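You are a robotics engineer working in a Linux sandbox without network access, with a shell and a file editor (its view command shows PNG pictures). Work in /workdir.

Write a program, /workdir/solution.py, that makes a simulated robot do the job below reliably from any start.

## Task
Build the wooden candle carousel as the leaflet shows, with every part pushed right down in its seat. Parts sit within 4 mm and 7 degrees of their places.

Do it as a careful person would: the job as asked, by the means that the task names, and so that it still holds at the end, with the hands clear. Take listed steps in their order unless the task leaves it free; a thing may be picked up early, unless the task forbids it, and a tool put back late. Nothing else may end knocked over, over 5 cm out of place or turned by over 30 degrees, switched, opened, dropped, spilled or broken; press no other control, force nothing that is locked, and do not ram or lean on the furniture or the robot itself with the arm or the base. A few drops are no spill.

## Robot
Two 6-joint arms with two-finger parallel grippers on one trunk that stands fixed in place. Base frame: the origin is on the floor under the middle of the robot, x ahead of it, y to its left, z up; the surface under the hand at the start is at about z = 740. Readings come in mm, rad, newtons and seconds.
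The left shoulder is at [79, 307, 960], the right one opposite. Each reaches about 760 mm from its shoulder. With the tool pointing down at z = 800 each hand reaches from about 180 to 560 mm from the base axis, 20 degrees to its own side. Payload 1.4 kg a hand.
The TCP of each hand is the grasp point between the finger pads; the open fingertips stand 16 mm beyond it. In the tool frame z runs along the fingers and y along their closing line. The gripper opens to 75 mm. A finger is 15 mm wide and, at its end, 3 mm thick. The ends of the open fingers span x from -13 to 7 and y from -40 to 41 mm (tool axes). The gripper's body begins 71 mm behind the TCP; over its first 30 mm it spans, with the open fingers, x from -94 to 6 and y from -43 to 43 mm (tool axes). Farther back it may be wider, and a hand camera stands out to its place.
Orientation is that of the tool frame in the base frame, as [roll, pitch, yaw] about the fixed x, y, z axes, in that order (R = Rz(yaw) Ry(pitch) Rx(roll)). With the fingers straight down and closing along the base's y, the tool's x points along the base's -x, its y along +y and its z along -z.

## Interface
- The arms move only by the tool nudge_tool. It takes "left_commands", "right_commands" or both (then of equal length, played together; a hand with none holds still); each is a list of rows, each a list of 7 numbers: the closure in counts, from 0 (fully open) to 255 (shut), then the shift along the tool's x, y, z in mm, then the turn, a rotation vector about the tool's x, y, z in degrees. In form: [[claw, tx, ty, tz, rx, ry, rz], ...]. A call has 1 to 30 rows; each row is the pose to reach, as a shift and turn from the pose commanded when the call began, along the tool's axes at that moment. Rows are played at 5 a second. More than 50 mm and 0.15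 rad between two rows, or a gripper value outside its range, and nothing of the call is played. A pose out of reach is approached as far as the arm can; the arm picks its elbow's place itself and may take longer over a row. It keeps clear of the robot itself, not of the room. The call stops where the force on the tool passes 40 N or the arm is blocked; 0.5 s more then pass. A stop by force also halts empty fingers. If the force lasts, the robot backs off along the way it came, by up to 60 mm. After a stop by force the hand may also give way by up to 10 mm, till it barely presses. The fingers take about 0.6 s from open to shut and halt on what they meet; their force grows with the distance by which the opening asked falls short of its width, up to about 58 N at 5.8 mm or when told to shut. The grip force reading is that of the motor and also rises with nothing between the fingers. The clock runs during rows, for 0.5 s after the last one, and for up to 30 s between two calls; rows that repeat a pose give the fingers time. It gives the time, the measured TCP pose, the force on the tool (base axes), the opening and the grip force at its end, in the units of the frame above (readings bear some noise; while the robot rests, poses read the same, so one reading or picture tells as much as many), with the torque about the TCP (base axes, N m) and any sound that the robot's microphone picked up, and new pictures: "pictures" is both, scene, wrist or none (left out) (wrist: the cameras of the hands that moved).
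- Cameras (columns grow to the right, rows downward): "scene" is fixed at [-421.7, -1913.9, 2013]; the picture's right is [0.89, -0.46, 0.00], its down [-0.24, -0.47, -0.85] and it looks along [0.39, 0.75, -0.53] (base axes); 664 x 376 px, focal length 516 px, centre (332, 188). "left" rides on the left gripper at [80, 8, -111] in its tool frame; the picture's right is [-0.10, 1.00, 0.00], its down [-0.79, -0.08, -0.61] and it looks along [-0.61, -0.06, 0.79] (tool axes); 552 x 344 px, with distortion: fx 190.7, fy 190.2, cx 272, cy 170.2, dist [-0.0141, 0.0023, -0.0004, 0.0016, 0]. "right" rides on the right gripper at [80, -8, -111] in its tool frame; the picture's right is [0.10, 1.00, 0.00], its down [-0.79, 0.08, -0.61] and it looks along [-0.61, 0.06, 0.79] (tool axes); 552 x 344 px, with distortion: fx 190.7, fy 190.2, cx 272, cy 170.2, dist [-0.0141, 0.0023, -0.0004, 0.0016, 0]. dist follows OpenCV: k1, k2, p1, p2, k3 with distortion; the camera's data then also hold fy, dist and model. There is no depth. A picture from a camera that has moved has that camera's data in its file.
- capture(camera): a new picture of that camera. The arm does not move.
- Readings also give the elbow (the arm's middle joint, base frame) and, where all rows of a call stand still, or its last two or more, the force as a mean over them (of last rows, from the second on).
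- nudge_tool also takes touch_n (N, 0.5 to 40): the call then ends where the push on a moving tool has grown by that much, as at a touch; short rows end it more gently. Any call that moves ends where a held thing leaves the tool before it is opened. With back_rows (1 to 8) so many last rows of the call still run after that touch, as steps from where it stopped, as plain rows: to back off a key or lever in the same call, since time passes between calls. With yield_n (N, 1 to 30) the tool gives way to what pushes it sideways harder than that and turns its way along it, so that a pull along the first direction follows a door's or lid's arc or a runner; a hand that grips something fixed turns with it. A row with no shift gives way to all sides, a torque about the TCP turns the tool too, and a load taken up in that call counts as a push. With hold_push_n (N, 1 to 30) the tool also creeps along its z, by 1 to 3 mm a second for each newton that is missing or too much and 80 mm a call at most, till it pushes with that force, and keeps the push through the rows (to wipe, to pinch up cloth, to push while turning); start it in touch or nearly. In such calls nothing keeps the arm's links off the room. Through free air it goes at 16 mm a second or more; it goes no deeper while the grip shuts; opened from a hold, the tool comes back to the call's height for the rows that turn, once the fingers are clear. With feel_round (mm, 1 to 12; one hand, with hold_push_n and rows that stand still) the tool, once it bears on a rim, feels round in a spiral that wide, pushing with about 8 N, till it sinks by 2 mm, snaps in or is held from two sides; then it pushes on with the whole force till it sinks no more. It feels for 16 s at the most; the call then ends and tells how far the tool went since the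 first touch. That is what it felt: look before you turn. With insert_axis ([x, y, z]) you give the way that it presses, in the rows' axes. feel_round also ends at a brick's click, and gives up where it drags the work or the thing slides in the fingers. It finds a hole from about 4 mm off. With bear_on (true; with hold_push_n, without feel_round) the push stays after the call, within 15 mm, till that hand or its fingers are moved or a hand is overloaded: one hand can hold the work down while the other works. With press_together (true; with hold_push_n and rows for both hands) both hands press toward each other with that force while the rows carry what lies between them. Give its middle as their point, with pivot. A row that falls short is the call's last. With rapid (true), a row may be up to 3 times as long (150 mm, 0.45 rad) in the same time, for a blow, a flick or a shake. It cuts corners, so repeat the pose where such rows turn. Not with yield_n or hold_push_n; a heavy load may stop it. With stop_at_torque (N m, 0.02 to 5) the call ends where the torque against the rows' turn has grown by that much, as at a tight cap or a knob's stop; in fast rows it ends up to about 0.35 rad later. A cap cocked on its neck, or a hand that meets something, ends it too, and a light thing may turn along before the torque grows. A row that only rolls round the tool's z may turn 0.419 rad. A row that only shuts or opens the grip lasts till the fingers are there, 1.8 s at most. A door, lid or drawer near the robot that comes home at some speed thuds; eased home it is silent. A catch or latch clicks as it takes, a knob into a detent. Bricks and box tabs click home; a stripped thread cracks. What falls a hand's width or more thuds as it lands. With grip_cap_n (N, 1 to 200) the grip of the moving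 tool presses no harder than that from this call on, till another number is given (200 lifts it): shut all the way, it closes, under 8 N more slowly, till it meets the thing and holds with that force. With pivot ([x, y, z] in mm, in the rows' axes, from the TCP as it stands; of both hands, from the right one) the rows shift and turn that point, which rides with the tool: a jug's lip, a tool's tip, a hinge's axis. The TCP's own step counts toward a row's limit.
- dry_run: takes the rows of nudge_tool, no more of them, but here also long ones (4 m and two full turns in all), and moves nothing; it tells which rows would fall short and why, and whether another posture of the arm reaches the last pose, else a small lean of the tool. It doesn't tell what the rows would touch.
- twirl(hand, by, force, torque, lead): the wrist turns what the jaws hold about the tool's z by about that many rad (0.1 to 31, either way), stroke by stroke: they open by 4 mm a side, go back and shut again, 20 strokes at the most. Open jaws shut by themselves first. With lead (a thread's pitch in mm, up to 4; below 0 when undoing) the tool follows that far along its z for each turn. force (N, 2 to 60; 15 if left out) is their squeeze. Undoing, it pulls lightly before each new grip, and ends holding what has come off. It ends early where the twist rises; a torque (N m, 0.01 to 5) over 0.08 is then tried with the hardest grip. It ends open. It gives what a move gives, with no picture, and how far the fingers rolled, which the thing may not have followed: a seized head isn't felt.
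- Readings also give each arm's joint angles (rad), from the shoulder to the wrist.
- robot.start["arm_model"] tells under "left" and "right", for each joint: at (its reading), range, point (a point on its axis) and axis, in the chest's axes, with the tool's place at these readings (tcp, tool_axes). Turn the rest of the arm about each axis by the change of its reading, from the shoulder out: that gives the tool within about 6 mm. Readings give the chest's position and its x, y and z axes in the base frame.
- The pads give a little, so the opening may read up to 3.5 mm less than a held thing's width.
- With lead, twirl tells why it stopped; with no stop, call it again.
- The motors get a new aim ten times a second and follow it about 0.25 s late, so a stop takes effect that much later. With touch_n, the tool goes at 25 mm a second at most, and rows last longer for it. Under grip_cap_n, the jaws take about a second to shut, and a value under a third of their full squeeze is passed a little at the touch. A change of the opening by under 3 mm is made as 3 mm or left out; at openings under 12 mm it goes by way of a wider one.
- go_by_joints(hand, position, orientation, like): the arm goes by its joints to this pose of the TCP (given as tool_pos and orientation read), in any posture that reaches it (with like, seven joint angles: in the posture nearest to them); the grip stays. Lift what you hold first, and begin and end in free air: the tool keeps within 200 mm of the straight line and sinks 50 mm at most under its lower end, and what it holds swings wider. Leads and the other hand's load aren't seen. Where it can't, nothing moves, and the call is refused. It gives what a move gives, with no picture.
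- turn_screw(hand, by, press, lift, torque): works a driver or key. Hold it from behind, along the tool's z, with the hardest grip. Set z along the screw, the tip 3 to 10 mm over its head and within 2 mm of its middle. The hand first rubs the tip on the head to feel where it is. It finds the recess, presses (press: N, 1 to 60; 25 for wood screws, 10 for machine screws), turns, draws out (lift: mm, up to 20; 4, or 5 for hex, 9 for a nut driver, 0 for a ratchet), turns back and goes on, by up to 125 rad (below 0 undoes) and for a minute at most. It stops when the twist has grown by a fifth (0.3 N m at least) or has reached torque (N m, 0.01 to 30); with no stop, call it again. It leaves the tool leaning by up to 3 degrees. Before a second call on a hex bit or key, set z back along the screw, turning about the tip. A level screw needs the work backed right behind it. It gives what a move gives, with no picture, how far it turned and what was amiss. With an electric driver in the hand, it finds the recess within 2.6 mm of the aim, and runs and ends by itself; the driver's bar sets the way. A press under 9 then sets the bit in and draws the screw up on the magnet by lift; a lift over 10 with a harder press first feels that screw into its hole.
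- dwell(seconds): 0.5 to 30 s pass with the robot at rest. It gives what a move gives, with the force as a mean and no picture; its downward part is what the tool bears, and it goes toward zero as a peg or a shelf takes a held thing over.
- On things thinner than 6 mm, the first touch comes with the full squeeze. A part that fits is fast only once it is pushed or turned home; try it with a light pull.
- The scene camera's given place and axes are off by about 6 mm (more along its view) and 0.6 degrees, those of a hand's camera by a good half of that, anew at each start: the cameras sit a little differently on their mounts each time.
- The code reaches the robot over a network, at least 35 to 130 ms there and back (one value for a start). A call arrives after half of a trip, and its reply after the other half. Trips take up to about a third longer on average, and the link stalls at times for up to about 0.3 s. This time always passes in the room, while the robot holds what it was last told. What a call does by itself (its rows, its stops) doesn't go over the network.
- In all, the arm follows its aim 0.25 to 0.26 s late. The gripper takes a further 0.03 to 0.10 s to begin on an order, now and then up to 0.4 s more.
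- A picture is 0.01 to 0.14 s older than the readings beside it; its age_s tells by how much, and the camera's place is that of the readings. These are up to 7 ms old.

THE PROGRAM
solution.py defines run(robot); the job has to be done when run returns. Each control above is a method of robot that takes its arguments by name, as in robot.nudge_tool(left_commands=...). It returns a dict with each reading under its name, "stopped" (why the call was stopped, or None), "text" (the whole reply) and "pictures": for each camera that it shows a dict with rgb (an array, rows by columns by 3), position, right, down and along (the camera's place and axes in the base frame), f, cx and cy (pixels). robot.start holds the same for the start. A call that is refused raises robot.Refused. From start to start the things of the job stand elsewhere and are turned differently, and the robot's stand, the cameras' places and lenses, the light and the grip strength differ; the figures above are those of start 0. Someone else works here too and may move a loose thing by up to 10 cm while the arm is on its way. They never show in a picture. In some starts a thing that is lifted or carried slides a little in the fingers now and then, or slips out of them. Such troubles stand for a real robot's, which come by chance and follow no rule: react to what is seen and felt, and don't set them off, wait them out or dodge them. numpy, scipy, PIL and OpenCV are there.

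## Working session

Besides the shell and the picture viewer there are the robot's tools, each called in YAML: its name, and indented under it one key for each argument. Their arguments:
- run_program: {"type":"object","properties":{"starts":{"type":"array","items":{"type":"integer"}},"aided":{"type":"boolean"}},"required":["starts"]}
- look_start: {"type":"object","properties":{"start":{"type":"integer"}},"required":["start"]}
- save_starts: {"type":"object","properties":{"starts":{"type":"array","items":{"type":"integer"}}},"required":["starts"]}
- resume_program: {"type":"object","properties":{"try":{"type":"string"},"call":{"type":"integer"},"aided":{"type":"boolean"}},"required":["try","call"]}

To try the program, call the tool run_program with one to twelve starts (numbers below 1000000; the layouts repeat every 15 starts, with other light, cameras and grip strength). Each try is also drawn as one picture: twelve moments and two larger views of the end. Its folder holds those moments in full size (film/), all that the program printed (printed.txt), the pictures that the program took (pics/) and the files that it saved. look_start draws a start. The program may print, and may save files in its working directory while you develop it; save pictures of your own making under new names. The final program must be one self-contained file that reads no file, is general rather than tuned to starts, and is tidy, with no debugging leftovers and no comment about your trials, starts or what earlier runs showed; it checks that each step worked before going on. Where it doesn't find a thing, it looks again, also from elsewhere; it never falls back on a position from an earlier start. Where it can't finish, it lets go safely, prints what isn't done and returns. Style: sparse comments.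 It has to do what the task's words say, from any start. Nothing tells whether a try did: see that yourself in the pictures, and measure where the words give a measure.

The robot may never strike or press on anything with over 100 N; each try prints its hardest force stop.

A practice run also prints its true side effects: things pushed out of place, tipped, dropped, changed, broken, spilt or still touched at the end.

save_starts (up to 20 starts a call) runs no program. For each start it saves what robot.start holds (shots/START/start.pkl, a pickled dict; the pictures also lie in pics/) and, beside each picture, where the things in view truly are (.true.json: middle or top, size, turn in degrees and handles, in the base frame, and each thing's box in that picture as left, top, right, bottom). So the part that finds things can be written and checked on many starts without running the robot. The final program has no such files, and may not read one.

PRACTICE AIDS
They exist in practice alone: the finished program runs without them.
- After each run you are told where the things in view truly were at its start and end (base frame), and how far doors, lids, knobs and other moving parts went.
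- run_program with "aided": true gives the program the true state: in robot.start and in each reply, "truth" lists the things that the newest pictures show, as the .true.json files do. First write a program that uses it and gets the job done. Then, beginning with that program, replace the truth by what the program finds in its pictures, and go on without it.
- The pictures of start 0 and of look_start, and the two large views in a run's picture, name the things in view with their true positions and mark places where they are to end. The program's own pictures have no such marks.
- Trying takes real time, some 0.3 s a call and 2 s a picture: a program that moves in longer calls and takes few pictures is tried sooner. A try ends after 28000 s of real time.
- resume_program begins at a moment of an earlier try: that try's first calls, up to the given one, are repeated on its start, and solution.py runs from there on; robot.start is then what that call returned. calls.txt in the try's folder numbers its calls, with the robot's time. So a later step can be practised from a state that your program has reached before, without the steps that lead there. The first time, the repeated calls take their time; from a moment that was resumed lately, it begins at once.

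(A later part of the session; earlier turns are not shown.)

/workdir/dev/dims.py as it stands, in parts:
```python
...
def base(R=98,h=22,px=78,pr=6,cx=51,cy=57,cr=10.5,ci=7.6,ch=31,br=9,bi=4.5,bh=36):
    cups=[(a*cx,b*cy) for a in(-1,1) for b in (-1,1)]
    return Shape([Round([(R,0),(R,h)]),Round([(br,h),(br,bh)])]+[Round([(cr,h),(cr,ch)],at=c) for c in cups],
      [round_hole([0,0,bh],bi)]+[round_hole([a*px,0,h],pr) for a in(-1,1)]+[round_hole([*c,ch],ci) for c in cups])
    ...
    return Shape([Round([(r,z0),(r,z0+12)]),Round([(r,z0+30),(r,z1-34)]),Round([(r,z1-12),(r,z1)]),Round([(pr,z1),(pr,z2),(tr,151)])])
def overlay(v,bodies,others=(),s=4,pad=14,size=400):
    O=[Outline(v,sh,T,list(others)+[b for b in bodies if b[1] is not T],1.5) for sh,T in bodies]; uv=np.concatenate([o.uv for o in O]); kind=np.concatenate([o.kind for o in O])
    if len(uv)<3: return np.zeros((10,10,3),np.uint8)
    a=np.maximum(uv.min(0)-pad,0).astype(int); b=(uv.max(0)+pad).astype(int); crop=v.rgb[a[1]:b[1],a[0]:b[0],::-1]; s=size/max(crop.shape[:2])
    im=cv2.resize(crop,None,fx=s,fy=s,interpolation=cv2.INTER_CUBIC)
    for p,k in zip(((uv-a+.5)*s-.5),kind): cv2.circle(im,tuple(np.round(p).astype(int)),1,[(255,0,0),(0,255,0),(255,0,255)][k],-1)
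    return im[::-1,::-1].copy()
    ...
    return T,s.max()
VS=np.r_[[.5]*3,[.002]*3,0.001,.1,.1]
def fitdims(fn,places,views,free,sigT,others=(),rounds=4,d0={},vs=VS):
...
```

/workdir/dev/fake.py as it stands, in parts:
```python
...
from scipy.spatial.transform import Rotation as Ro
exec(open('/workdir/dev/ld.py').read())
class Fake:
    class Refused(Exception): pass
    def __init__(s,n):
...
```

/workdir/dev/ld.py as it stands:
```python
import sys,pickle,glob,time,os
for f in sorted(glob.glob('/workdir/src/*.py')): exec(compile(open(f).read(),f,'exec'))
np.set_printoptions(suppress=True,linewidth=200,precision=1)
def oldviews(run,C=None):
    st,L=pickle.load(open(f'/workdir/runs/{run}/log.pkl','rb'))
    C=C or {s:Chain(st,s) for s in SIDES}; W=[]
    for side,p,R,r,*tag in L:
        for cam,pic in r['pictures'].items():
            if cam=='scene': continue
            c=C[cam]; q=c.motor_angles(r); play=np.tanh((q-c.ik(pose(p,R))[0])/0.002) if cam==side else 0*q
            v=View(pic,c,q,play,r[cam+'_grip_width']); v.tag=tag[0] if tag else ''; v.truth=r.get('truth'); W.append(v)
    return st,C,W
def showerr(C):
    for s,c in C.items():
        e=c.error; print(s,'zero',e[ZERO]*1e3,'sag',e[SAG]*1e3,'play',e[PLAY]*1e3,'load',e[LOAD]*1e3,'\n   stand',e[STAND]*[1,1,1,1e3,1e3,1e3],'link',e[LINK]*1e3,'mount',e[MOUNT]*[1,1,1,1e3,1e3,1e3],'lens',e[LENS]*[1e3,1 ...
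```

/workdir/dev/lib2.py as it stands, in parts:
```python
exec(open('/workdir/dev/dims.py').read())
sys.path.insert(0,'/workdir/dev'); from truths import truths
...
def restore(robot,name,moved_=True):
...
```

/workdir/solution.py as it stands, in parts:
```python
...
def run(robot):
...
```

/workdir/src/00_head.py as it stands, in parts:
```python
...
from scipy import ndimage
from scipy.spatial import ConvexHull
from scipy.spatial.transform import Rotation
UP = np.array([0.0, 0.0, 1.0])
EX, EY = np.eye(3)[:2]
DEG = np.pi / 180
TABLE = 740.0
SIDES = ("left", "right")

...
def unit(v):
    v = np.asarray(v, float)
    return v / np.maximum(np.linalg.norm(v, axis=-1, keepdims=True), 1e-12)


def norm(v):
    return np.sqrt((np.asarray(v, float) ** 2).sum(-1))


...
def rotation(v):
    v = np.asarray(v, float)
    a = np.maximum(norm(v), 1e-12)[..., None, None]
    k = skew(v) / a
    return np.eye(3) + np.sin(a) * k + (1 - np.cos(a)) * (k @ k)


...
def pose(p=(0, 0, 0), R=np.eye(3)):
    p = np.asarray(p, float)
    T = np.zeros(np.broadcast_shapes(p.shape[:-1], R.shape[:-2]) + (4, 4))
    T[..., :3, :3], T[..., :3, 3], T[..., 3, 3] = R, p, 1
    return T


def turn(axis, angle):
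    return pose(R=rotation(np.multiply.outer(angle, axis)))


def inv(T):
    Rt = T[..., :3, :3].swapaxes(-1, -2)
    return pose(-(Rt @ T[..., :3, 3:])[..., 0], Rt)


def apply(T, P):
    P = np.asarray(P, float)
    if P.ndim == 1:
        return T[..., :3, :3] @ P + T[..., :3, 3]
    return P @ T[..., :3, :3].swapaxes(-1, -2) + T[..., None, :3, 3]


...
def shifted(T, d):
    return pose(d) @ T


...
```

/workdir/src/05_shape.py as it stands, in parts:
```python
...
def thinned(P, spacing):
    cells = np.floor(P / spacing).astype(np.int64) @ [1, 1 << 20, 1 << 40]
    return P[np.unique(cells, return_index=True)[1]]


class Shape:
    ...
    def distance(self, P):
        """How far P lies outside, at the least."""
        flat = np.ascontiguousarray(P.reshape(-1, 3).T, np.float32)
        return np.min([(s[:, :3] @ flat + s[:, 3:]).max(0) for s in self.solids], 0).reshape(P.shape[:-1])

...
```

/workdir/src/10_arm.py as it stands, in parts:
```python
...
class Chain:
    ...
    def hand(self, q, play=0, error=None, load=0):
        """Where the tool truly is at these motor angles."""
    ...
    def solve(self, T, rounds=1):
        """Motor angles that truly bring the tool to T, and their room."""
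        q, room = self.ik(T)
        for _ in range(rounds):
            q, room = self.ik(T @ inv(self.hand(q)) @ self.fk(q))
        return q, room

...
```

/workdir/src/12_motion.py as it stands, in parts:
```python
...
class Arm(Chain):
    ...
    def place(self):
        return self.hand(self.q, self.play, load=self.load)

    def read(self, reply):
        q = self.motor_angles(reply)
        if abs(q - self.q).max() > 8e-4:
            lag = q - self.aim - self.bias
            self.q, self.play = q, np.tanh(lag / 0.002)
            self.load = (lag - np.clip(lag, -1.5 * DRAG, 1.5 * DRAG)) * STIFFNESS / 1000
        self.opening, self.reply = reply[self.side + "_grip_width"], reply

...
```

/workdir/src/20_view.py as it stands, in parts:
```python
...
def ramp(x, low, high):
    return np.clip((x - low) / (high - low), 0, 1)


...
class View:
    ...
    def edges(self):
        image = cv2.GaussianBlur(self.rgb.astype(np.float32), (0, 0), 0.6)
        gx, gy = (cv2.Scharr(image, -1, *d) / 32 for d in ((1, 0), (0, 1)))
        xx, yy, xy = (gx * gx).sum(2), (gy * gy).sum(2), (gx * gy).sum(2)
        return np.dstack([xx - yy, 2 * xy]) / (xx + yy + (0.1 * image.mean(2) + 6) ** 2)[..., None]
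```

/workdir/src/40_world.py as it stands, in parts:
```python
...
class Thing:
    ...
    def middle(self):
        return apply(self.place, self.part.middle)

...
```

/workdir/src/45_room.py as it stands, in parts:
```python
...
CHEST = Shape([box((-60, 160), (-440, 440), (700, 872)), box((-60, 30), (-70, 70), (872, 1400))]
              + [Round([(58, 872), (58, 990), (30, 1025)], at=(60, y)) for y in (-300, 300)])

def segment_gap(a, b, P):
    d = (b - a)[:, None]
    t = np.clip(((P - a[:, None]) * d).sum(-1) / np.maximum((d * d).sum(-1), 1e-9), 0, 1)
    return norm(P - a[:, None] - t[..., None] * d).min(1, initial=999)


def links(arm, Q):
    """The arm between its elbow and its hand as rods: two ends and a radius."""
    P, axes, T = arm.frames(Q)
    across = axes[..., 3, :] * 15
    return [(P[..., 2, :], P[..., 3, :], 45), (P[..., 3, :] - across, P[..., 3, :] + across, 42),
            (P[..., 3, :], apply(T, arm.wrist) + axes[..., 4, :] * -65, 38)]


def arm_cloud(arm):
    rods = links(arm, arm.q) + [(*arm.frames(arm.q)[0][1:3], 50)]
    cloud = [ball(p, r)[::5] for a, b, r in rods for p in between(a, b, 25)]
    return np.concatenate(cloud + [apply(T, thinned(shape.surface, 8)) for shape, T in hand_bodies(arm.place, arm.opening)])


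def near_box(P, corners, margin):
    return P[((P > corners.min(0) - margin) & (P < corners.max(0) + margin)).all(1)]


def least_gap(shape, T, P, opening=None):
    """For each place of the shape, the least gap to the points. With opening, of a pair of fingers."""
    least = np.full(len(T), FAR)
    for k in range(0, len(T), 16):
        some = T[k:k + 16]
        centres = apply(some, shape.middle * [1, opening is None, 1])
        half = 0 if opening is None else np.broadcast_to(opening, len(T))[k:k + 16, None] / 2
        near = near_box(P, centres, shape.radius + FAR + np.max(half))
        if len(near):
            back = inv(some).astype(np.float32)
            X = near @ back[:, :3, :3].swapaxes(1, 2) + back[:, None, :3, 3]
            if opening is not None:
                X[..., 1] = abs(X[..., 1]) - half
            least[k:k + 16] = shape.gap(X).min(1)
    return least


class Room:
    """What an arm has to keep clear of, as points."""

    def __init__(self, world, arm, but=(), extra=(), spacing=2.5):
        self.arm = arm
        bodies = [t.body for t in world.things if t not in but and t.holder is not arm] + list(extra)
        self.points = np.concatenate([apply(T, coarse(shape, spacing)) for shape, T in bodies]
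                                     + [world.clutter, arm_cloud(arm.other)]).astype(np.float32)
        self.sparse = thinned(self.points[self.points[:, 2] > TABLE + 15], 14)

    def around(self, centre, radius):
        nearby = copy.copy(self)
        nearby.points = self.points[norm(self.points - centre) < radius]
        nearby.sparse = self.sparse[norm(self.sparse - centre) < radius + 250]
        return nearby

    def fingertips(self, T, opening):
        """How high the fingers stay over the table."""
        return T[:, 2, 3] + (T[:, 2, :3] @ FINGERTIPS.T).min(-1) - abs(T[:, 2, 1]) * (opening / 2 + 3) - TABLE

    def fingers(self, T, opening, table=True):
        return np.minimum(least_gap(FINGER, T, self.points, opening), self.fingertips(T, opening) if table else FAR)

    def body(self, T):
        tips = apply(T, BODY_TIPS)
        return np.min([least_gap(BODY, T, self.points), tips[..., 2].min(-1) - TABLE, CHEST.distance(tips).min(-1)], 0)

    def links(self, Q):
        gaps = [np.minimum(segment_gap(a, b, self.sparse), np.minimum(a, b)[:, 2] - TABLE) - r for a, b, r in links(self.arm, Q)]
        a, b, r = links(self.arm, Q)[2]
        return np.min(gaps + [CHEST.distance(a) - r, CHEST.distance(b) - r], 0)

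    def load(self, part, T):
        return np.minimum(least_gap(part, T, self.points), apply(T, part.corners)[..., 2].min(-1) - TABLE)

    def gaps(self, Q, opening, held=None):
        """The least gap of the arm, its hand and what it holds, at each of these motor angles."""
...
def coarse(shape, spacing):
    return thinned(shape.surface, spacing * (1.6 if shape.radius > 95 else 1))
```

```bash
cd /workdir && export OMP_NUM_THREADS=1 OPENBLAS_NUM_THREADS=1 && cat > src/50_grasps.py <<'EOF'

# ---------------------------------------------------------------- grasps

BACK = pose([0, 0, -35])
ALL_ROUND = np.arange(0, 360, 7.5)


def pinches(centres, closings, depths, cost=0.0, tilts=ALL_ROUND):
    """Tool poses with the pads at these depths on the centres, and their costs."""
    y = unit(closings)
    z = unit(np.cross(y, np.where(abs(y[:, 2:]) > 0.9, EX, UP)))
    frames = pose(R=np.stack([np.cross(y, z), y, z], -1))[:, None] @ turn(EY, (90 - np.array(tilts)) * DEG)
    G = np.array([pose(c) @ frames @ pose([(d - 8) / -6, 0, -d]) for d in depths for c in centres]).reshape(-1, 4, 4)
    return G, np.repeat(cost + 0.012 * np.maximum(np.array(depths) - 4, 0) ** 2, len(G) // len(depths))


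def about(axis, first, rolls, leans=(0,)):
    """Both senses of the directions that first takes when it leans toward axis and rolls about it."""
    near = np.concatenate([rotation(np.outer(rolls, axis) * DEG) @ (first * np.cos(a * DEG) + axis * np.sin(a * DEG))
                           for a in leans])
    return np.r_[near, -near]


def rod(heights, depths, cost=0.0, leans=(0,), tilts=ALL_ROUND):
    return pinches(np.outer(heights, UP), about(UP, EY, range(0, 180, 15), leans), depths, cost, tilts)


def bar(xs, z, closings, depths, cost=0.0):
    return pinches([(x, 0, z) for x in xs], closings, depths, cost)


def grasp_families(part):
    """The grasps that are fit for seating the part, and those that will only carry it."""
    square, askew = np.array([EY, -EY]), (-14, 14)
    if part is CROSSBAR:
        return ([bar((-58, -46, -34, -22, 22, 34, 46, 58), 8, square, (8, 10, 12))],
                [bar((-58, -30, 30, 58), 7, about(EX, EY, range(-20, 21, 10), (-12, 0, 12)), (7, 9, 11, 13), 1)])
    if part is VANE:
        return ([bar((4, 10), 8, square, (8, 10, 12)), bar([17], 7, square, (6, 10), 0.6)],
                [bar((10, 20), 6.35, about(EX, EY, range(0, 180, 15), (-15, 0, 15)), (4, 9, 12), 1),
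                 bar([60], 7.35, about(EX, BLADE[:3, 1], [0], (-10, 0, 10)), (12, 14), 3),
                 bar((60, 76), 7.35, about(EX, BLADE[:3, 2], [0]), (4, 10), 2)])
    if part is HUB:
        return [rod((22, 24), (10, 12))], [rod([33.4], (4, 10), 1, (-25, 0, 25)), rod([7.5], (9, 12), 1)]
    if part is TURNTABLE:
        return [rod((19, 21, 23), (8, 10, 12), tilts=(55.5, 57, 58.5, 60))], [rod((19, 22), (8, 11))]
    if part is TREE:
        return [rod([29.5], (5, 9)), rod([44.5], (5, 9), 0.7)], [rod([28.5], (6, 11), 1.5, askew)]
    if part is BASE:
        return [rod([29], (9, 11))], []
    heights = {SPINDLE: (110, 130, 150), PILLAR: (62, 78, 94), CANDLE: (38, 46, 54)}[part]
    return [rod(heights, (1, 7, 13))], [rod([part.middle[2]], (7, 13), 1.5, askew)]


def opening_for(width):
    return np.minimum(width + 18, OPEN)


def cheapest(cost, count, scatter=1.0):
    k = np.nonzero(np.isfinite(cost))[0]
    return k[np.argsort(cost[k] + scatter * RANDOM.normal(size=len(k)))[:count]]


def penalty(x, least, ample):
    return np.where(x < least, np.inf, 2 * (np.maximum(ample - x, 0) / (ample - least)) ** 2)


def stretch(arm, T, least):
    """What it would cost the arm to reach T, were there nothing but the table."""
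    cost = np.full(T.shape[:-2], np.inf)
    k = (norm(T[..., :2, 3] - arm.points[0, :2]) < 790) & (T[..., 2, 2] < 0.3)
    k[k] = (T[k][:, 2, :3] @ BODY_TIPS.T).min(-1) + T[k][:, 2, 3] > TABLE + 5
    k[k] = arm.ik(T[k])[1] > least - 0.15
    q, slack = arm.solve(T[k])
    cost[k] = penalty(slack, least, 0.3) + 0.5 * (q[:, 4] - np.pi / 2) ** 2 + 0.15 * q[:, 5] ** 2
    return cost


def crowding(room, T, opening, lift):
    """What it costs to be at T between the things in the room, to back off from there and to rise by lift."""
    cost = np.where(room.fingertips(T, opening) < 1, np.inf, 0)
    for poses in (T, T @ BACK, shifted(T, UP * lift)):
        k = np.isfinite(cost)
        q, slack = room.arm.solve(poses[k])
        tight = penalty(room.fingers(poses[k], opening[k], False), 1, 6)
        tight += penalty(np.minimum(room.body(poses[k]), room.links(q)), 5, 20)
        cost[k] = np.where(slack < 0.02, np.inf, np.maximum(cost[k], tight))
    return cost


@functools.cache
class Grasps:
    """All grasps of a part, as tool poses in its frame."""

    def __init__(self, part):
        exact, rough = grasp_families(part)
        self.part = part
        self.poses, self.cost = (np.concatenate(c) for c in zip(*exact, *rough))
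        self.exact = np.arange(len(self.cost)) < sum(len(cost) for _, cost in exact)
        self.width = np.full(len(self.cost), np.nan)

    def squeeze(self, k):
        """Centres the jaws on the part, measures their width and rules out grasps that bear badly."""
        points = np.r_[self.part.surface, self.part.edges[:, :3]].astype(np.float32)
        k = k[np.isnan(self.width[k])]
        for some in np.array_split(np.sort(k), len(k) // 64 + 1) if len(k) else ():
            G = self.poses[some]
            x, y, z = np.moveaxis(apply(inv(G), near_box(points, G[:, :3, 3], 60)), -1, 0)
            outside = np.max([x - 6.5, z - 16, 0.8 * (np.minimum(-5 + 0.57 * (z - 16), -13 + 0.95 * (z - 2)) - x)], 0)
            firm, touched = (np.stack([np.where(on_pad, s * y, -99).max(1) for s in (1, -1)], -1)
                             for on_pad in ((outside < -2) & (z > -18), outside < 1.2))
            G, width = G @ pose(np.outer(firm @ [0.5, -0.5], EY)), firm.sum(1)
            good = ((touched - firm).max(1) < 1.8) & (width > 2) & (width < OPEN - 10)
            good &= least_gap(BODY, G, coarse(self.part, 5)) > 6
            for depth in (0, -12, -24):
                good[good] = least_gap(FINGER, G[good] @ pose([0, 0, depth]), coarse(self.part, 2.5),
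                                       opening_for(width[good])) > 2.5
            self.poses[some], self.width[some], self.cost[some] = G, width, np.where(good, self.cost[some], np.inf)

    def at(self, room, place, exact, lift):
        """The grasps with which the arm can take the part from this place, and their costs."""
        T = place @ self.poses
        cost = np.where((self.exact | (not exact)) & (room.fingertips(T, 20) > 0), self.cost, np.inf)
        cost[np.isfinite(cost)] += stretch(room.arm, T[np.isfinite(cost)], 0.03)
        k = cheapest(cost, 1500, 1.5)
        self.squeeze(k)
        k = k[np.isfinite(self.cost[k])][:700]
        cost = cost[k] + crowding(room.around(place[:3, 3], 380), place @ self.poses[k], opening_for(self.width[k]), lift)
        return k[np.isfinite(cost)], cost[np.isfinite(cost)]

    def pairs(self, room, k, cost, goals, goal_cost, lift, least):
        """The costs of bringing the part to each goal with each of these grasps."""
        T = goals @ self.poses[k, None]
        rough = (cost[:, None] + goal_cost + stretch(room.arm, T, least)).ravel()
        total, tried = np.full(len(rough), np.inf), cheapest(rough, 4000, 1.2)
        for some in np.split(tried, range(800, len(tried), 800)):
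            some = some[np.argsort(some % len(goals))]
            total[some] = rough[some] + crowding(room, T.reshape(-1, 4, 4)[some], opening_for(self.width[k[some // len(goals)]]), lift)
            if np.isfinite(total).sum() > 60:
                break
        return total.reshape(len(k), len(goals))
EOF
cat > src/55_plan.py <<'EOF'

# ---------------------------------------------------------------- plans

def resting(part, up, above=0.0):
    """The part on the table, with this one of its directions upward."""
    up = unit(up)
    T = pose(R=rotation(unit(np.cross(up, UP)) * np.arccos(up[2]))) @ pose(-part.middle)
    return shifted(T, UP * (TABLE + above - apply(T, part.corners)[:, 2].min()))


ON_BLADE, ON_SIDE = np.array([-0.21, -0.49, 0.845]), np.array([0.131, -0.988, 0.081])
LYING = {TREE: (1, 0, 0.1), CANDLE: EX, PILLAR: EX, SPINDLE: (1, 0, 0.035)}


def put_downs(part):
    """Ways to set a part on the table: as it is let go, as it comes to lie, and a cost."""
    if part is VANE:
        lies = resting(part, ON_BLADE)
        return [(resting(part, ON_BLADE + t * (ON_SIDE - ON_BLADE)), lies, 3 * t) for t in (0, 0.3, 0.55)]
    ups = {UP.tobytes(): 0} if part not in (PILLAR, SPINDLE) else {}
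    return ([(resting(part, UP),) * 2 + (0,)] if ups else []) + ([(resting(part, LYING[part]),) * 2 + (1,)] if part in LYING else [])


class Plan:
    """One arm takes a thing with one grasp to one of some goals."""

    def __init__(self, arm=None, grasps=None, k=None, goal=None, index=None, cost=np.inf):
        self.arm, self.goal, self.index, self.cost = arm, goal, index, cost
        if arm:
            self.k, self.grasp, self.width = k, grasps.poses[k], grasps.width[k]


def carry_plan(rooms, part, place, goals, goal_cost, exact, rise, lift):
    """The best way to bring the part from its place to one of the goals in one go."""
    grasps, best = Grasps(part), Plan()
    for room in rooms:
        if not (norm(goals[:, :2, 3] - room.arm.points[0, :2]) < 760).any():
            continue
        k, cost = grasps.at(room, place, exact, rise)
        cost = cost + (seating_cost(part, grasps.poses[k]) if exact else 0)
        some = cheapest(cost, max(40000 // len(goals), 60), 1.5)
        total = grasps.pairs(room, k[some], cost[some], goals, goal_cost, lift, 0.1 if exact else 0.04)
        if total.size and total.min() < best.cost:
            i, j = np.unravel_index(total.argmin(), total.shape)
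            best = Plan(room.arm, grasps, k[some[i]], goals[j], j, total.min())
    return best


def seating_cost(part, G):
    """The hand's camera should see the end that goes in, and the grip should be near it."""
    tip = apply(inv(G), TIPS.get(part, np.zeros(3)))
    sight = np.arctan2(80 - tip[:, 0], 111 + tip[:, 2]) / DEG
    tilt = np.arctan2(-G[:, 2, 0], -G[:, 2, 2]) / DEG
    return 3 * ramp(-sight, -6, 2) + 0.012 * norm(tip) + ramp(abs(tilt - 42), 12, 45) * 2


TIPS = {VANE: np.array([0, 0, -14.0])}


def seating_grasps(room, part, goals, goal_cost, lift):
    """Some of the best grasps with which the arm could seat the part, and their costs."""
    grasps = Grasps(part)
    cost = np.where(grasps.exact, grasps.cost + seating_cost(part, grasps.poses), np.inf)
    k = cheapest(cost, 700, 2)
    grasps.squeeze(k)
    k = k[np.isfinite(grasps.cost[k])][:max(40000 // len(goals), 60)]
    cost = grasps.pairs(room, k, cost[k], goals, goal_cost, lift, 0.1).min(1)
    best = cheapest(cost, 50)
    return k[best], cost[best]


def free_spots(room, part, count):
    """Random places on the table where the part would lie clear of all things: as let go, as lying, cost."""
    ways = put_downs(part)
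    way = RANDOM.integers(len(ways), size=count)
    spot = pose(np.c_[RANDOM.uniform(230, 620, count), RANDOM.uniform(-640, 640, count), np.zeros(count)])
    spot = spot[np.argsort(spot[:, 1, 3])] @ turn(UP, RANDOM.uniform(0, 2 * np.pi, count))
    let_go, lying, cost = (np.array(c)[way] for c in zip(*ways))
    raised = room.around(np.array([430, 0, TABLE]), 900)
    raised.points = thinned(raised.points[raised.points[:, 2] < TABLE + 200] * [1, 1, 0], 6) + UP * (TABLE + 8)
    cost = cost + penalty(least_gap(part, spot @ lying, raised.points), 12, FAR)
    k = np.isfinite(cost)
    return (spot @ let_go)[k], (spot @ lying)[k], cost[k]


def fetch_plan(rooms, part, place, goals, goal_cost, rise, lift):
    """The best way to set the part down where a grasp that can seat it will be at hand."""
    grasps = Grasps(part)
    let_go, lying, cost = free_spots(rooms[0], part, 3000)
    onward = np.full(len(cost), 25.0)
    for room in rooms:
        k, seating = seating_grasps(room, part, goals, goal_cost, lift)
        if len(k):
            T = lying[:, None] @ grasps.poses[k]
            total = seating + stretch(room.arm, T, 0.1)
            tried = np.argsort(total, 1)[:, :3]
            good = cheapest(np.take_along_axis(total, tried, 1)[:, -1], 400)
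            for j in tried.T:
                good = np.sort(good)
                more = crowding(room, T[good, j[good]], opening_for(grasps.width[k[j[good]]]), 30)
                onward[good] = np.minimum(onward[good], total[good, j[good]] + more)
            onward = np.minimum(onward, 12 + abs(norm(lying[:, :2, 3] - room.arm.points[0, :2]) - 340) / 25)
    cost = cost + onward + norm(lying[:, :3, 3] - place[:3, 3]) / 400
    best = np.union1d(cheapest(cost, 250), cheapest(cost, 150, 8))
    plan = carry_plan(rooms, part, place, let_go[best], cost[best], False, rise, 30)
    plan.lying = lying[best[plan.index]] if plan.arm else None
    return plan
EOF
sed -i 's/^SIDES = ("left", "right")/SIDES = ("left", "right")\nRANDOM = np.random.default_rng(0)/' src/00_head.py
cat > dev/t_plan.py <<'EOF'
exec(open('/workdir/dev/lib2.py').read())
class R_: pass
rb=R_(); rb.start=pickle.load(open('shots/7/start.pkl','rb')); w=restore(rb,'runs/021_start7/w2.pkl'); base=w.all(BASE)[0]
def show(p,t):
    if not p.arm: return 'none'
    ti=lambda T:f'{np.arccos(-T[2,2])/DEG:.0f}'
    return f'{p.arm.side} c{p.cost:.1f} w{p.width:.0f} at {p.grasp[:3,3].round()} tilt {ti(t.place@p.grasp)}->{ti(p.goal@p.grasp)} to {p.goal[:3,3].round()}'
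for t in w.all(CROSSBAR)+w.all(HUB)+w.all(VANE):
    spins=turn(UP,np.arange(0,360,10)*DEG)
    goals={CROSSBAR:base.place@pose([0,0,140.4])@spins[::18],HUB:base.place@pose([0,0,175])@spins,VANE:base.place@pose([0,0,175])@spins@VANE_HOLES[0]}[t.part]
    rooms=[Room(w,a,but=[t]) for a in w.arms]
    for r in rooms: r.points=r.points[:-len(arm_cloud(r.arm.other))]; r.sparse=thinned(r.points[r.points[:,2]>755],14)
    t0=time.time(); p=carry_plan(rooms,t.part,t.place,goals,np.zeros(len(goals)),True,30,30); t1=time.time()
    f=fetch_plan(rooms,t.part,t.place,goals,np.zeros(len(goals)),30,30)
    print(t.part.name,show(p,t),f'{t1-t0:.1f}s\n     fetch',show(f,t),f'{time.time()-t1:.1f}s')
EOF
python3 dev/t_plan.py
```

```text
Traceback (most recent call last):
  File "/workdir/dev/t_plan.py", line 13, in <module>
    t0=time.time(); p=carry_plan(rooms,t.part,t.place,goals,np.zeros(len(goals)),True,30,30); t1=time.time()
                      ~~~~~~~~~~^^^^^^^^^^^^^^^^^^^^^^^^^^^^^^^^^^^^^^^^^^^^^^^^^^^^^^^^^^^^
  File "/workdir/src/55_plan.py", line 35, in carry_plan
    grasps, best = Grasps(part), Plan()
                   ~~~~~~^^^^^^
  File "/workdir/src/50_grasps.py", line 96, in __init__
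    exact, rough = grasp_families(part)
                   ~~~~~~~~~~~~~~^^^^^^
  File "/workdir/src/50_grasps.py", line 36, in grasp_families
    return ([bar((-58, -46, -34, -22, 22, 34, 46, 58), 8, square, (8, 10, 12))],
             ~~~^^^^^^^^^^^^^^^^^^^^^^^^^^^^^^^^^^^^^^^^^^^^^^^^^^^^^^^^^^^^^^
  File "<string>", line 15, in bar
  File "<string>", line 3, in slab
TypeError: can't multiply sequence by non-int of type 'float'
```

```bash
cd /workdir && export OMP_NUM_THREADS=1 OPENBLAS_NUM_THREADS=1 && python3 - <<'EOF'
d=open('dev/dims.py').read(); a=d.index('def overlay'); b=d.index('VS=np.r_')
open('dev/vis.py','w').write("exec(open('/workdir/dev/ld.py').read())\nfrom scipy.spatial import cKDTree\n"+d[a:b])
s=open('dev/lib2.py').read().replace("dev/dims.py","dev/vis.py"); open('dev/lib2.py','w').write(s)
EOF
python3 dev/t_plan.py
```

```text
crossbar none 0.0s
     fetch none 3.5s
hub none 0.9s
     fetch left c2.3 w18 at [ 0.  1. 34.] tilt 8->8 to [316. 149. 740.] 17.4s
vane right c2.1 w9 at [ 7.  0. 15.] tilt 31->22 to [ 462. -195.  930.] 0.7s
     fetch right c2.1 w15 at [19. -2. 10.] tilt 5->5 to [ 237. -346.  754.] 20.6s
vane right c3.8 w9 at [ 9.  0. 17.] tilt 50->30 to [ 421. -204.  930.] 0.4s
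     fetch right c3.0 w15 at [21. -2. 10.] tilt 12->12 to [ 369. -435.  754.] 21.2s
vane right c0.8 w9 at [ 8.  0. 15.] tilt 51->30 to [ 421. -204.  930.] 3.7s
     fetch right c1.2 w9 at [ 7.  0. 15.] tilt 46->45 to [ 322. -540.  754.] 23.0s
vane right c0.9 w9 at [-0.  0. 15.] tilt 34->30 to [ 462. -195.  930.] 4.2s
     fetch right c1.4 w9 at [-1.  0. 14.] tilt 38->37 to [ 571. -509.  754.] 21.5s
vane none 0.0s
     fetch none 14.9s
vane none 0.0s
     fetch none 15.5s
```

```bash
cd /workdir && export OMP_NUM_THREADS=1 OPENBLAS_NUM_THREADS=1 && cat > dev/t_plan2.py <<'EOF'
exec(open('/workdir/dev/lib2.py').read())
class R_: pass
rb=R_(); rb.start=pickle.load(open('shots/7/start.pkl','rb')); w=restore(rb,'runs/021_start7/w2.pkl'); R=w.arms[1]
for t in w.all(VANE)[4:]:
    room=Room(w,R,but=[t]); g=Grasps(VANE); print(t.place[2]); k,c=g.at(room,t.place,False,30); print(len(k))
    for i in k[:8]: print('  ',g.poses[i][:3,3],g.poses[i][:3,1],g.poses[i][:3,2],g.width[i])
    for tt in (0,.3,.55,.7):
        T=shifted(turn(UP,np.arange(0,360,15)*DEG)@resting(VANE,ON_BLADE+tt*(ON_SIDE-ON_BLADE)),[330,-660,0])
        if len(k): X=T@g.poses[k,None]; print(tt,np.isfinite(stretch(R,X,.04)).sum(),np.isfinite(g.pairs(room,k,c,T,np.zeros(len(T)),30,.04)).sum(),np.unique(room.fingertips(X[:,0],opening_for(g.width[k])).round()))
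import cProfile,pstats
t=w.all(VANE)[0]; goals=w.all(BASE)[0].place@pose([0,0,175])@turn(UP,np.arange(0,360,10)*DEG)@VANE_HOLES[0]
rooms=[Room(w,a,but=[t]) for a in w.arms]
cProfile.run('fetch_plan(rooms,t.part,t.place,goals,np.zeros(len(goals)),30,30)','/tmp/p'); pstats.Stats('/tmp/p').sort_stats('cumtime').print_stats(14)
EOF
python3 dev/t_plan2.py 2>&1 | cut -c1-150 | grep -v "^$"
```

```text
[  0.1  -1.    0.1 745.2]
4
   [ 17.5 -11.8   6.3] [0. 0. 1.] [ 0.3  1.  -0. ] 12.699999809265137
   [ 17.6 -11.8   5.6] [-0.3  0.   1. ] [0.2 1.  0.1] 15.639438372535936
   [ 16.1 -11.3   5.4] [-0.3  0.   1. ] [0.4 0.9 0.1] 16.031552276673636
   [ 14.7 -10.7   5.2] [-0.3  0.   1. ] [0.5 0.9 0.1] 16.00018326307425
0 33 0 [-5. -4. -2.]
0.3 37 0 [-4. -3. -1.]
0.55 42 0 [-2. -1.]
0.7 47 0 [-1. -0.]
[  0.1  -1.    0.1 745.5]
20
   [ 16.1 -11.3   5.4] [-0.3  0.   1. ] [0.4 0.9 0.1] 16.031552276673636
   [ 19.1 -12.    6.3] [0. 0. 1.] [ 0.1  1.  -0. ] 12.699999809265137
   [75.  -8.6  2.4] [ 0.  -0.5  0.9] [0.1 0.9 0.5] 3.000000647769336
   [ 20.8 -12.    5.9] [-0.3  0.   1. ] [ 0.  1. -0.] 16.031552523502707
   [ 20.7 -12.    6.3] [0. 0. 1.] [ 0.  1. -0.] 12.699999809265137
   [73.7 -8.4  2.5] [ 0.  -0.5  0.9] [0.3 0.8 0.5] 3.000000647769336
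   [ 19.2 -12.    6.8] [0.3 0.  1. ] [ 0.1  1.  -0. ] 16.000183509903326
   [76.3 -8.7  2.4] [ 0.  -0.5  0.9] [-0.   0.9  0.5] 3.000000647769336
0 48 0 [-17. -16. -15. -14. -13. -12.  -6.  -5.  -4.  -3.  -2.]
0.3 88 0 [-7. -6. -5. -4. -3. -2. -1.]
0.55 150 0 [-4. -3. -2. -1. -0.]
0.7 196 18 [-2. -1.  0.  1.]
Sat Dec 26 08:41:15 2026    /tmp/p
         192744 function calls in 23.345 seconds
   Ordered by: cumulative time
   List reduced from 189 to 14 due to restriction <14>
   ncalls  tottime  percall  cumtime  percall filename:lineno(function)
        1    0.000    0.000   23.345   23.345 {built-in method builtins.exec}
        1    0.000    0.000   23.345   23.345 <string>:1(<module>)
        1    0.005    0.005   23.344   23.344 /workdir/src/55_plan.py:86(fetch_plan)
       12    0.005    0.000   22.253    1.854 /workdir/src/50_grasps.py:79(crowding)
       36    0.019    0.001   16.148    0.449 /workdir/src/45_room.py:84(links)
      108    7.636    0.071   16.048    0.149 /workdir/src/45_room.py:16(segment_gap)
        4    0.005    0.001   12.261    3.065 /workdir/src/50_grasps.py:131(pairs)
    12821    8.778    0.001    8.778    0.001 {method 'reduce' of 'numpy.ufunc' objects}
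        2    0.000    0.000    7.742    3.871 /workdir/src/55_plan.py:60(seating_grasps)
     1042    0.005    0.000    7.284    0.007 {method 'sum' of 'numpy.ndarray' objects}
      217    1.184    0.005    6.221    0.029 /workdir/src/45_room.py:40(least_gap)
        1    0.000    0.000    5.762    5.762 /workdir/src/55_plan.py:33(carry_plan)
      522    0.945    0.002    4.701    0.009 /workdir/src/00_head.py:27(norm)
```

```bash
cd /workdir && export OMP_NUM_THREADS=1 OPENBLAS_NUM_THREADS=1 && python3 - <<'EOF'
s=open('src/45_room.py').read()
a=s.index("def segment_gap"); b=s.index("def links(arm")
s=s[:a]+s[b:]
s=s.replace("self.sparse = thinned(self.points[self.points[:, 2] > TABLE + 15], 14)","self.tall = cKDTree(thinned(self.points[self.points[:, 2] > TABLE + 15], 12))")
s=s.replace("        nearby.sparse = self.sparse[norm(self.sparse - centre) < radius + 250]\n","")
a=s.index("    def links(self"); b=s.index("    def load(self")
s=s[:a]+'''    def links(self, Q):
        rods = links(self.arm, Q)
        P = [(a + t * (b - a), r) for (a, b, r), count in zip(rods, (7, 2, 3)) for t in np.linspace(0, 1, count)]
        P, radius = np.array([p for p, _ in P]), np.array([r for _, r in P])[:, None]
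        gaps = np.minimum(self.tall.query(P, distance_upper_bound=45 + FAR)[0], P[..., 2] - TABLE)
        gaps[-3:] = np.minimum(gaps[-3:], CHEST.distance(P[-3:]))
        return (gaps - radius).min(0)

'''+s[b:]
s=s.replace("def __init__(self, world, arm, but=(), extra=(), spacing=2.5):","def __init__(self, world, arm, but=(), extra=(), spacing=2.5, alone=False):")
s=s.replace("+ [world.clutter, arm_cloud(arm.other)]).astype","+ [world.clutter] + [arm_cloud(arm.other)] * (not alone)).astype")
s=s.replace("    least = np.full(len(T), FAR)\n","    least = np.full(len(T), FAR)\n    P = near_box(P, T[:, :3, 3], norm(shape.middle) + shape.radius + FAR + OPEN / 2) if len(T) else P\n")
open('src/45_room.py','w').write(s)
s=open('src/00_head.py').read().replace("import ConvexHull","import ConvexHull, cKDTree"); open('src/00_head.py','w').write(s)
s=open('src/55_plan.py').read()
s=s.replace("[(resting(part, ON_BLADE + t * (ON_SIDE - ON_BLADE)), lies, 3 * t) for t in (0, 0.3, 0.55)]","[(resting(part, ON_BLADE + t * (ON_SIDE - ON_BLADE), 8 * t), lies, 2 * t) for t in (0, 0.35, 0.6)]")
s=s.replace('''    ups = {UP.tobytes(): 0} if part not in (PILLAR, SPINDLE) else {}
    return ([(resting(part, UP),) * 2 + (0,)] if ups else []) + ([(resting(part, LYING[part]),) * 2 + (1,)] if part in LYING else [])
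''','''    ways = [(UP, 0)] * (part not in (PILLAR, SPINDLE)) + [(LYING.get(part), 1)] * (part in LYING)
    return [(resting(part, up), resting(part, up), cost) for up, cost in ways]
''')
open('src/55_plan.py','w').write(s)
s=open('dev/t_plan.py').read().replace("but=[t]) for","but=[t],alone=True) for").replace("    for r in rooms: r.points","    #"); open('dev/t_plan.py','w').write(s)
EOF
python3 dev/t_plan.py;  python3 dev/t_plan2.py 2>&1 | cut -c1-150 | grep -v "^$" | tail -15
```

```text
crossbar none 0.0s
     fetch none 1.3s
hub none 0.2s
     fetch left c2.3 w18 at [ 0.  1. 34.] tilt 8->8 to [316. 149. 740.] 4.9s
vane right c2.1 w9 at [ 7.  0. 15.] tilt 31->22 to [ 462. -195.  930.] 0.2s
     fetch right c2.1 w18 at [ 9. -2. 10.] tilt 13->13 to [ 237. -346.  754.] 6.6s
vane right c3.8 w9 at [ 9.  0. 17.] tilt 50->30 to [ 421. -204.  930.] 0.1s
     fetch right c2.7 w15 at [21. -2. 10.] tilt 12->12 to [ 346. -669.  754.] 6.4s
vane right c0.8 w9 at [ 8.  0. 15.] tilt 51->30 to [ 421. -204.  930.] 0.3s
     fetch right c1.3 w9 at [ 2.  0. 16.] tilt 29->29 to [ 355. -558.  754.] 6.3s
vane right c0.9 w9 at [-0.  0. 15.] tilt 34->30 to [ 462. -195.  930.] 0.6s
     fetch right c1.4 w9 at [ 8.  0. 16.] tilt 30->29 to [ 570. -455.  754.] 5.8s
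vane none 0.0s
     fetch right c4.8 w13 at [ 18. -12.   6.] tilt 23->41 to [ 235. -593.  755.] 4.4s
vane none 0.0s
     fetch right c4.1 w16 at [ 19. -12.   6.] tilt 16->29 to [ 515. -504.  755.] 5.1s
   ncalls  tottime  percall  cumtime  percall filename:lineno(function)
        1    0.000    0.000    6.933    6.933 {built-in method builtins.exec}
        1    0.000    0.000    6.933    6.933 <string>:1(<module>)
        1    0.005    0.005    6.933    6.933 /workdir/src/55_plan.py:86(fetch_plan)
       12    0.005    0.000    5.805    0.484 /workdir/src/50_grasps.py:79(crowding)
      217    1.171    0.005    5.775    0.027 /workdir/src/45_room.py:34(least_gap)
       36    0.001    0.000    3.437    0.095 /workdir/src/45_room.py:74(body)
     1976    2.300    0.001    2.498    0.001 /workdir/src/05_shape.py:116(gap)
        4    0.005    0.001    2.426    0.607 /workdir/src/50_grasps.py:131(pairs)
        1    0.000    0.000    2.130    2.130 /workdir/src/55_plan.py:33(carry_plan)
       36    0.000    0.000    2.062    0.057 /workdir/src/45_room.py:71(fingers)
     2220    0.750    0.000    1.445    0.001 /workdir/src/45_room.py:30(near_box)
    13050    1.257    0.000    1.257    0.000 {method 'reduce' of 'numpy.ufunc' objects}
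        2    0.000    0.000    1.160    0.580 /workdir/src/55_plan.py:60(seating_grasps)
        2    0.004    0.002    0.754    0.377 /workdir/src/50_grasps.py:120(at)
```

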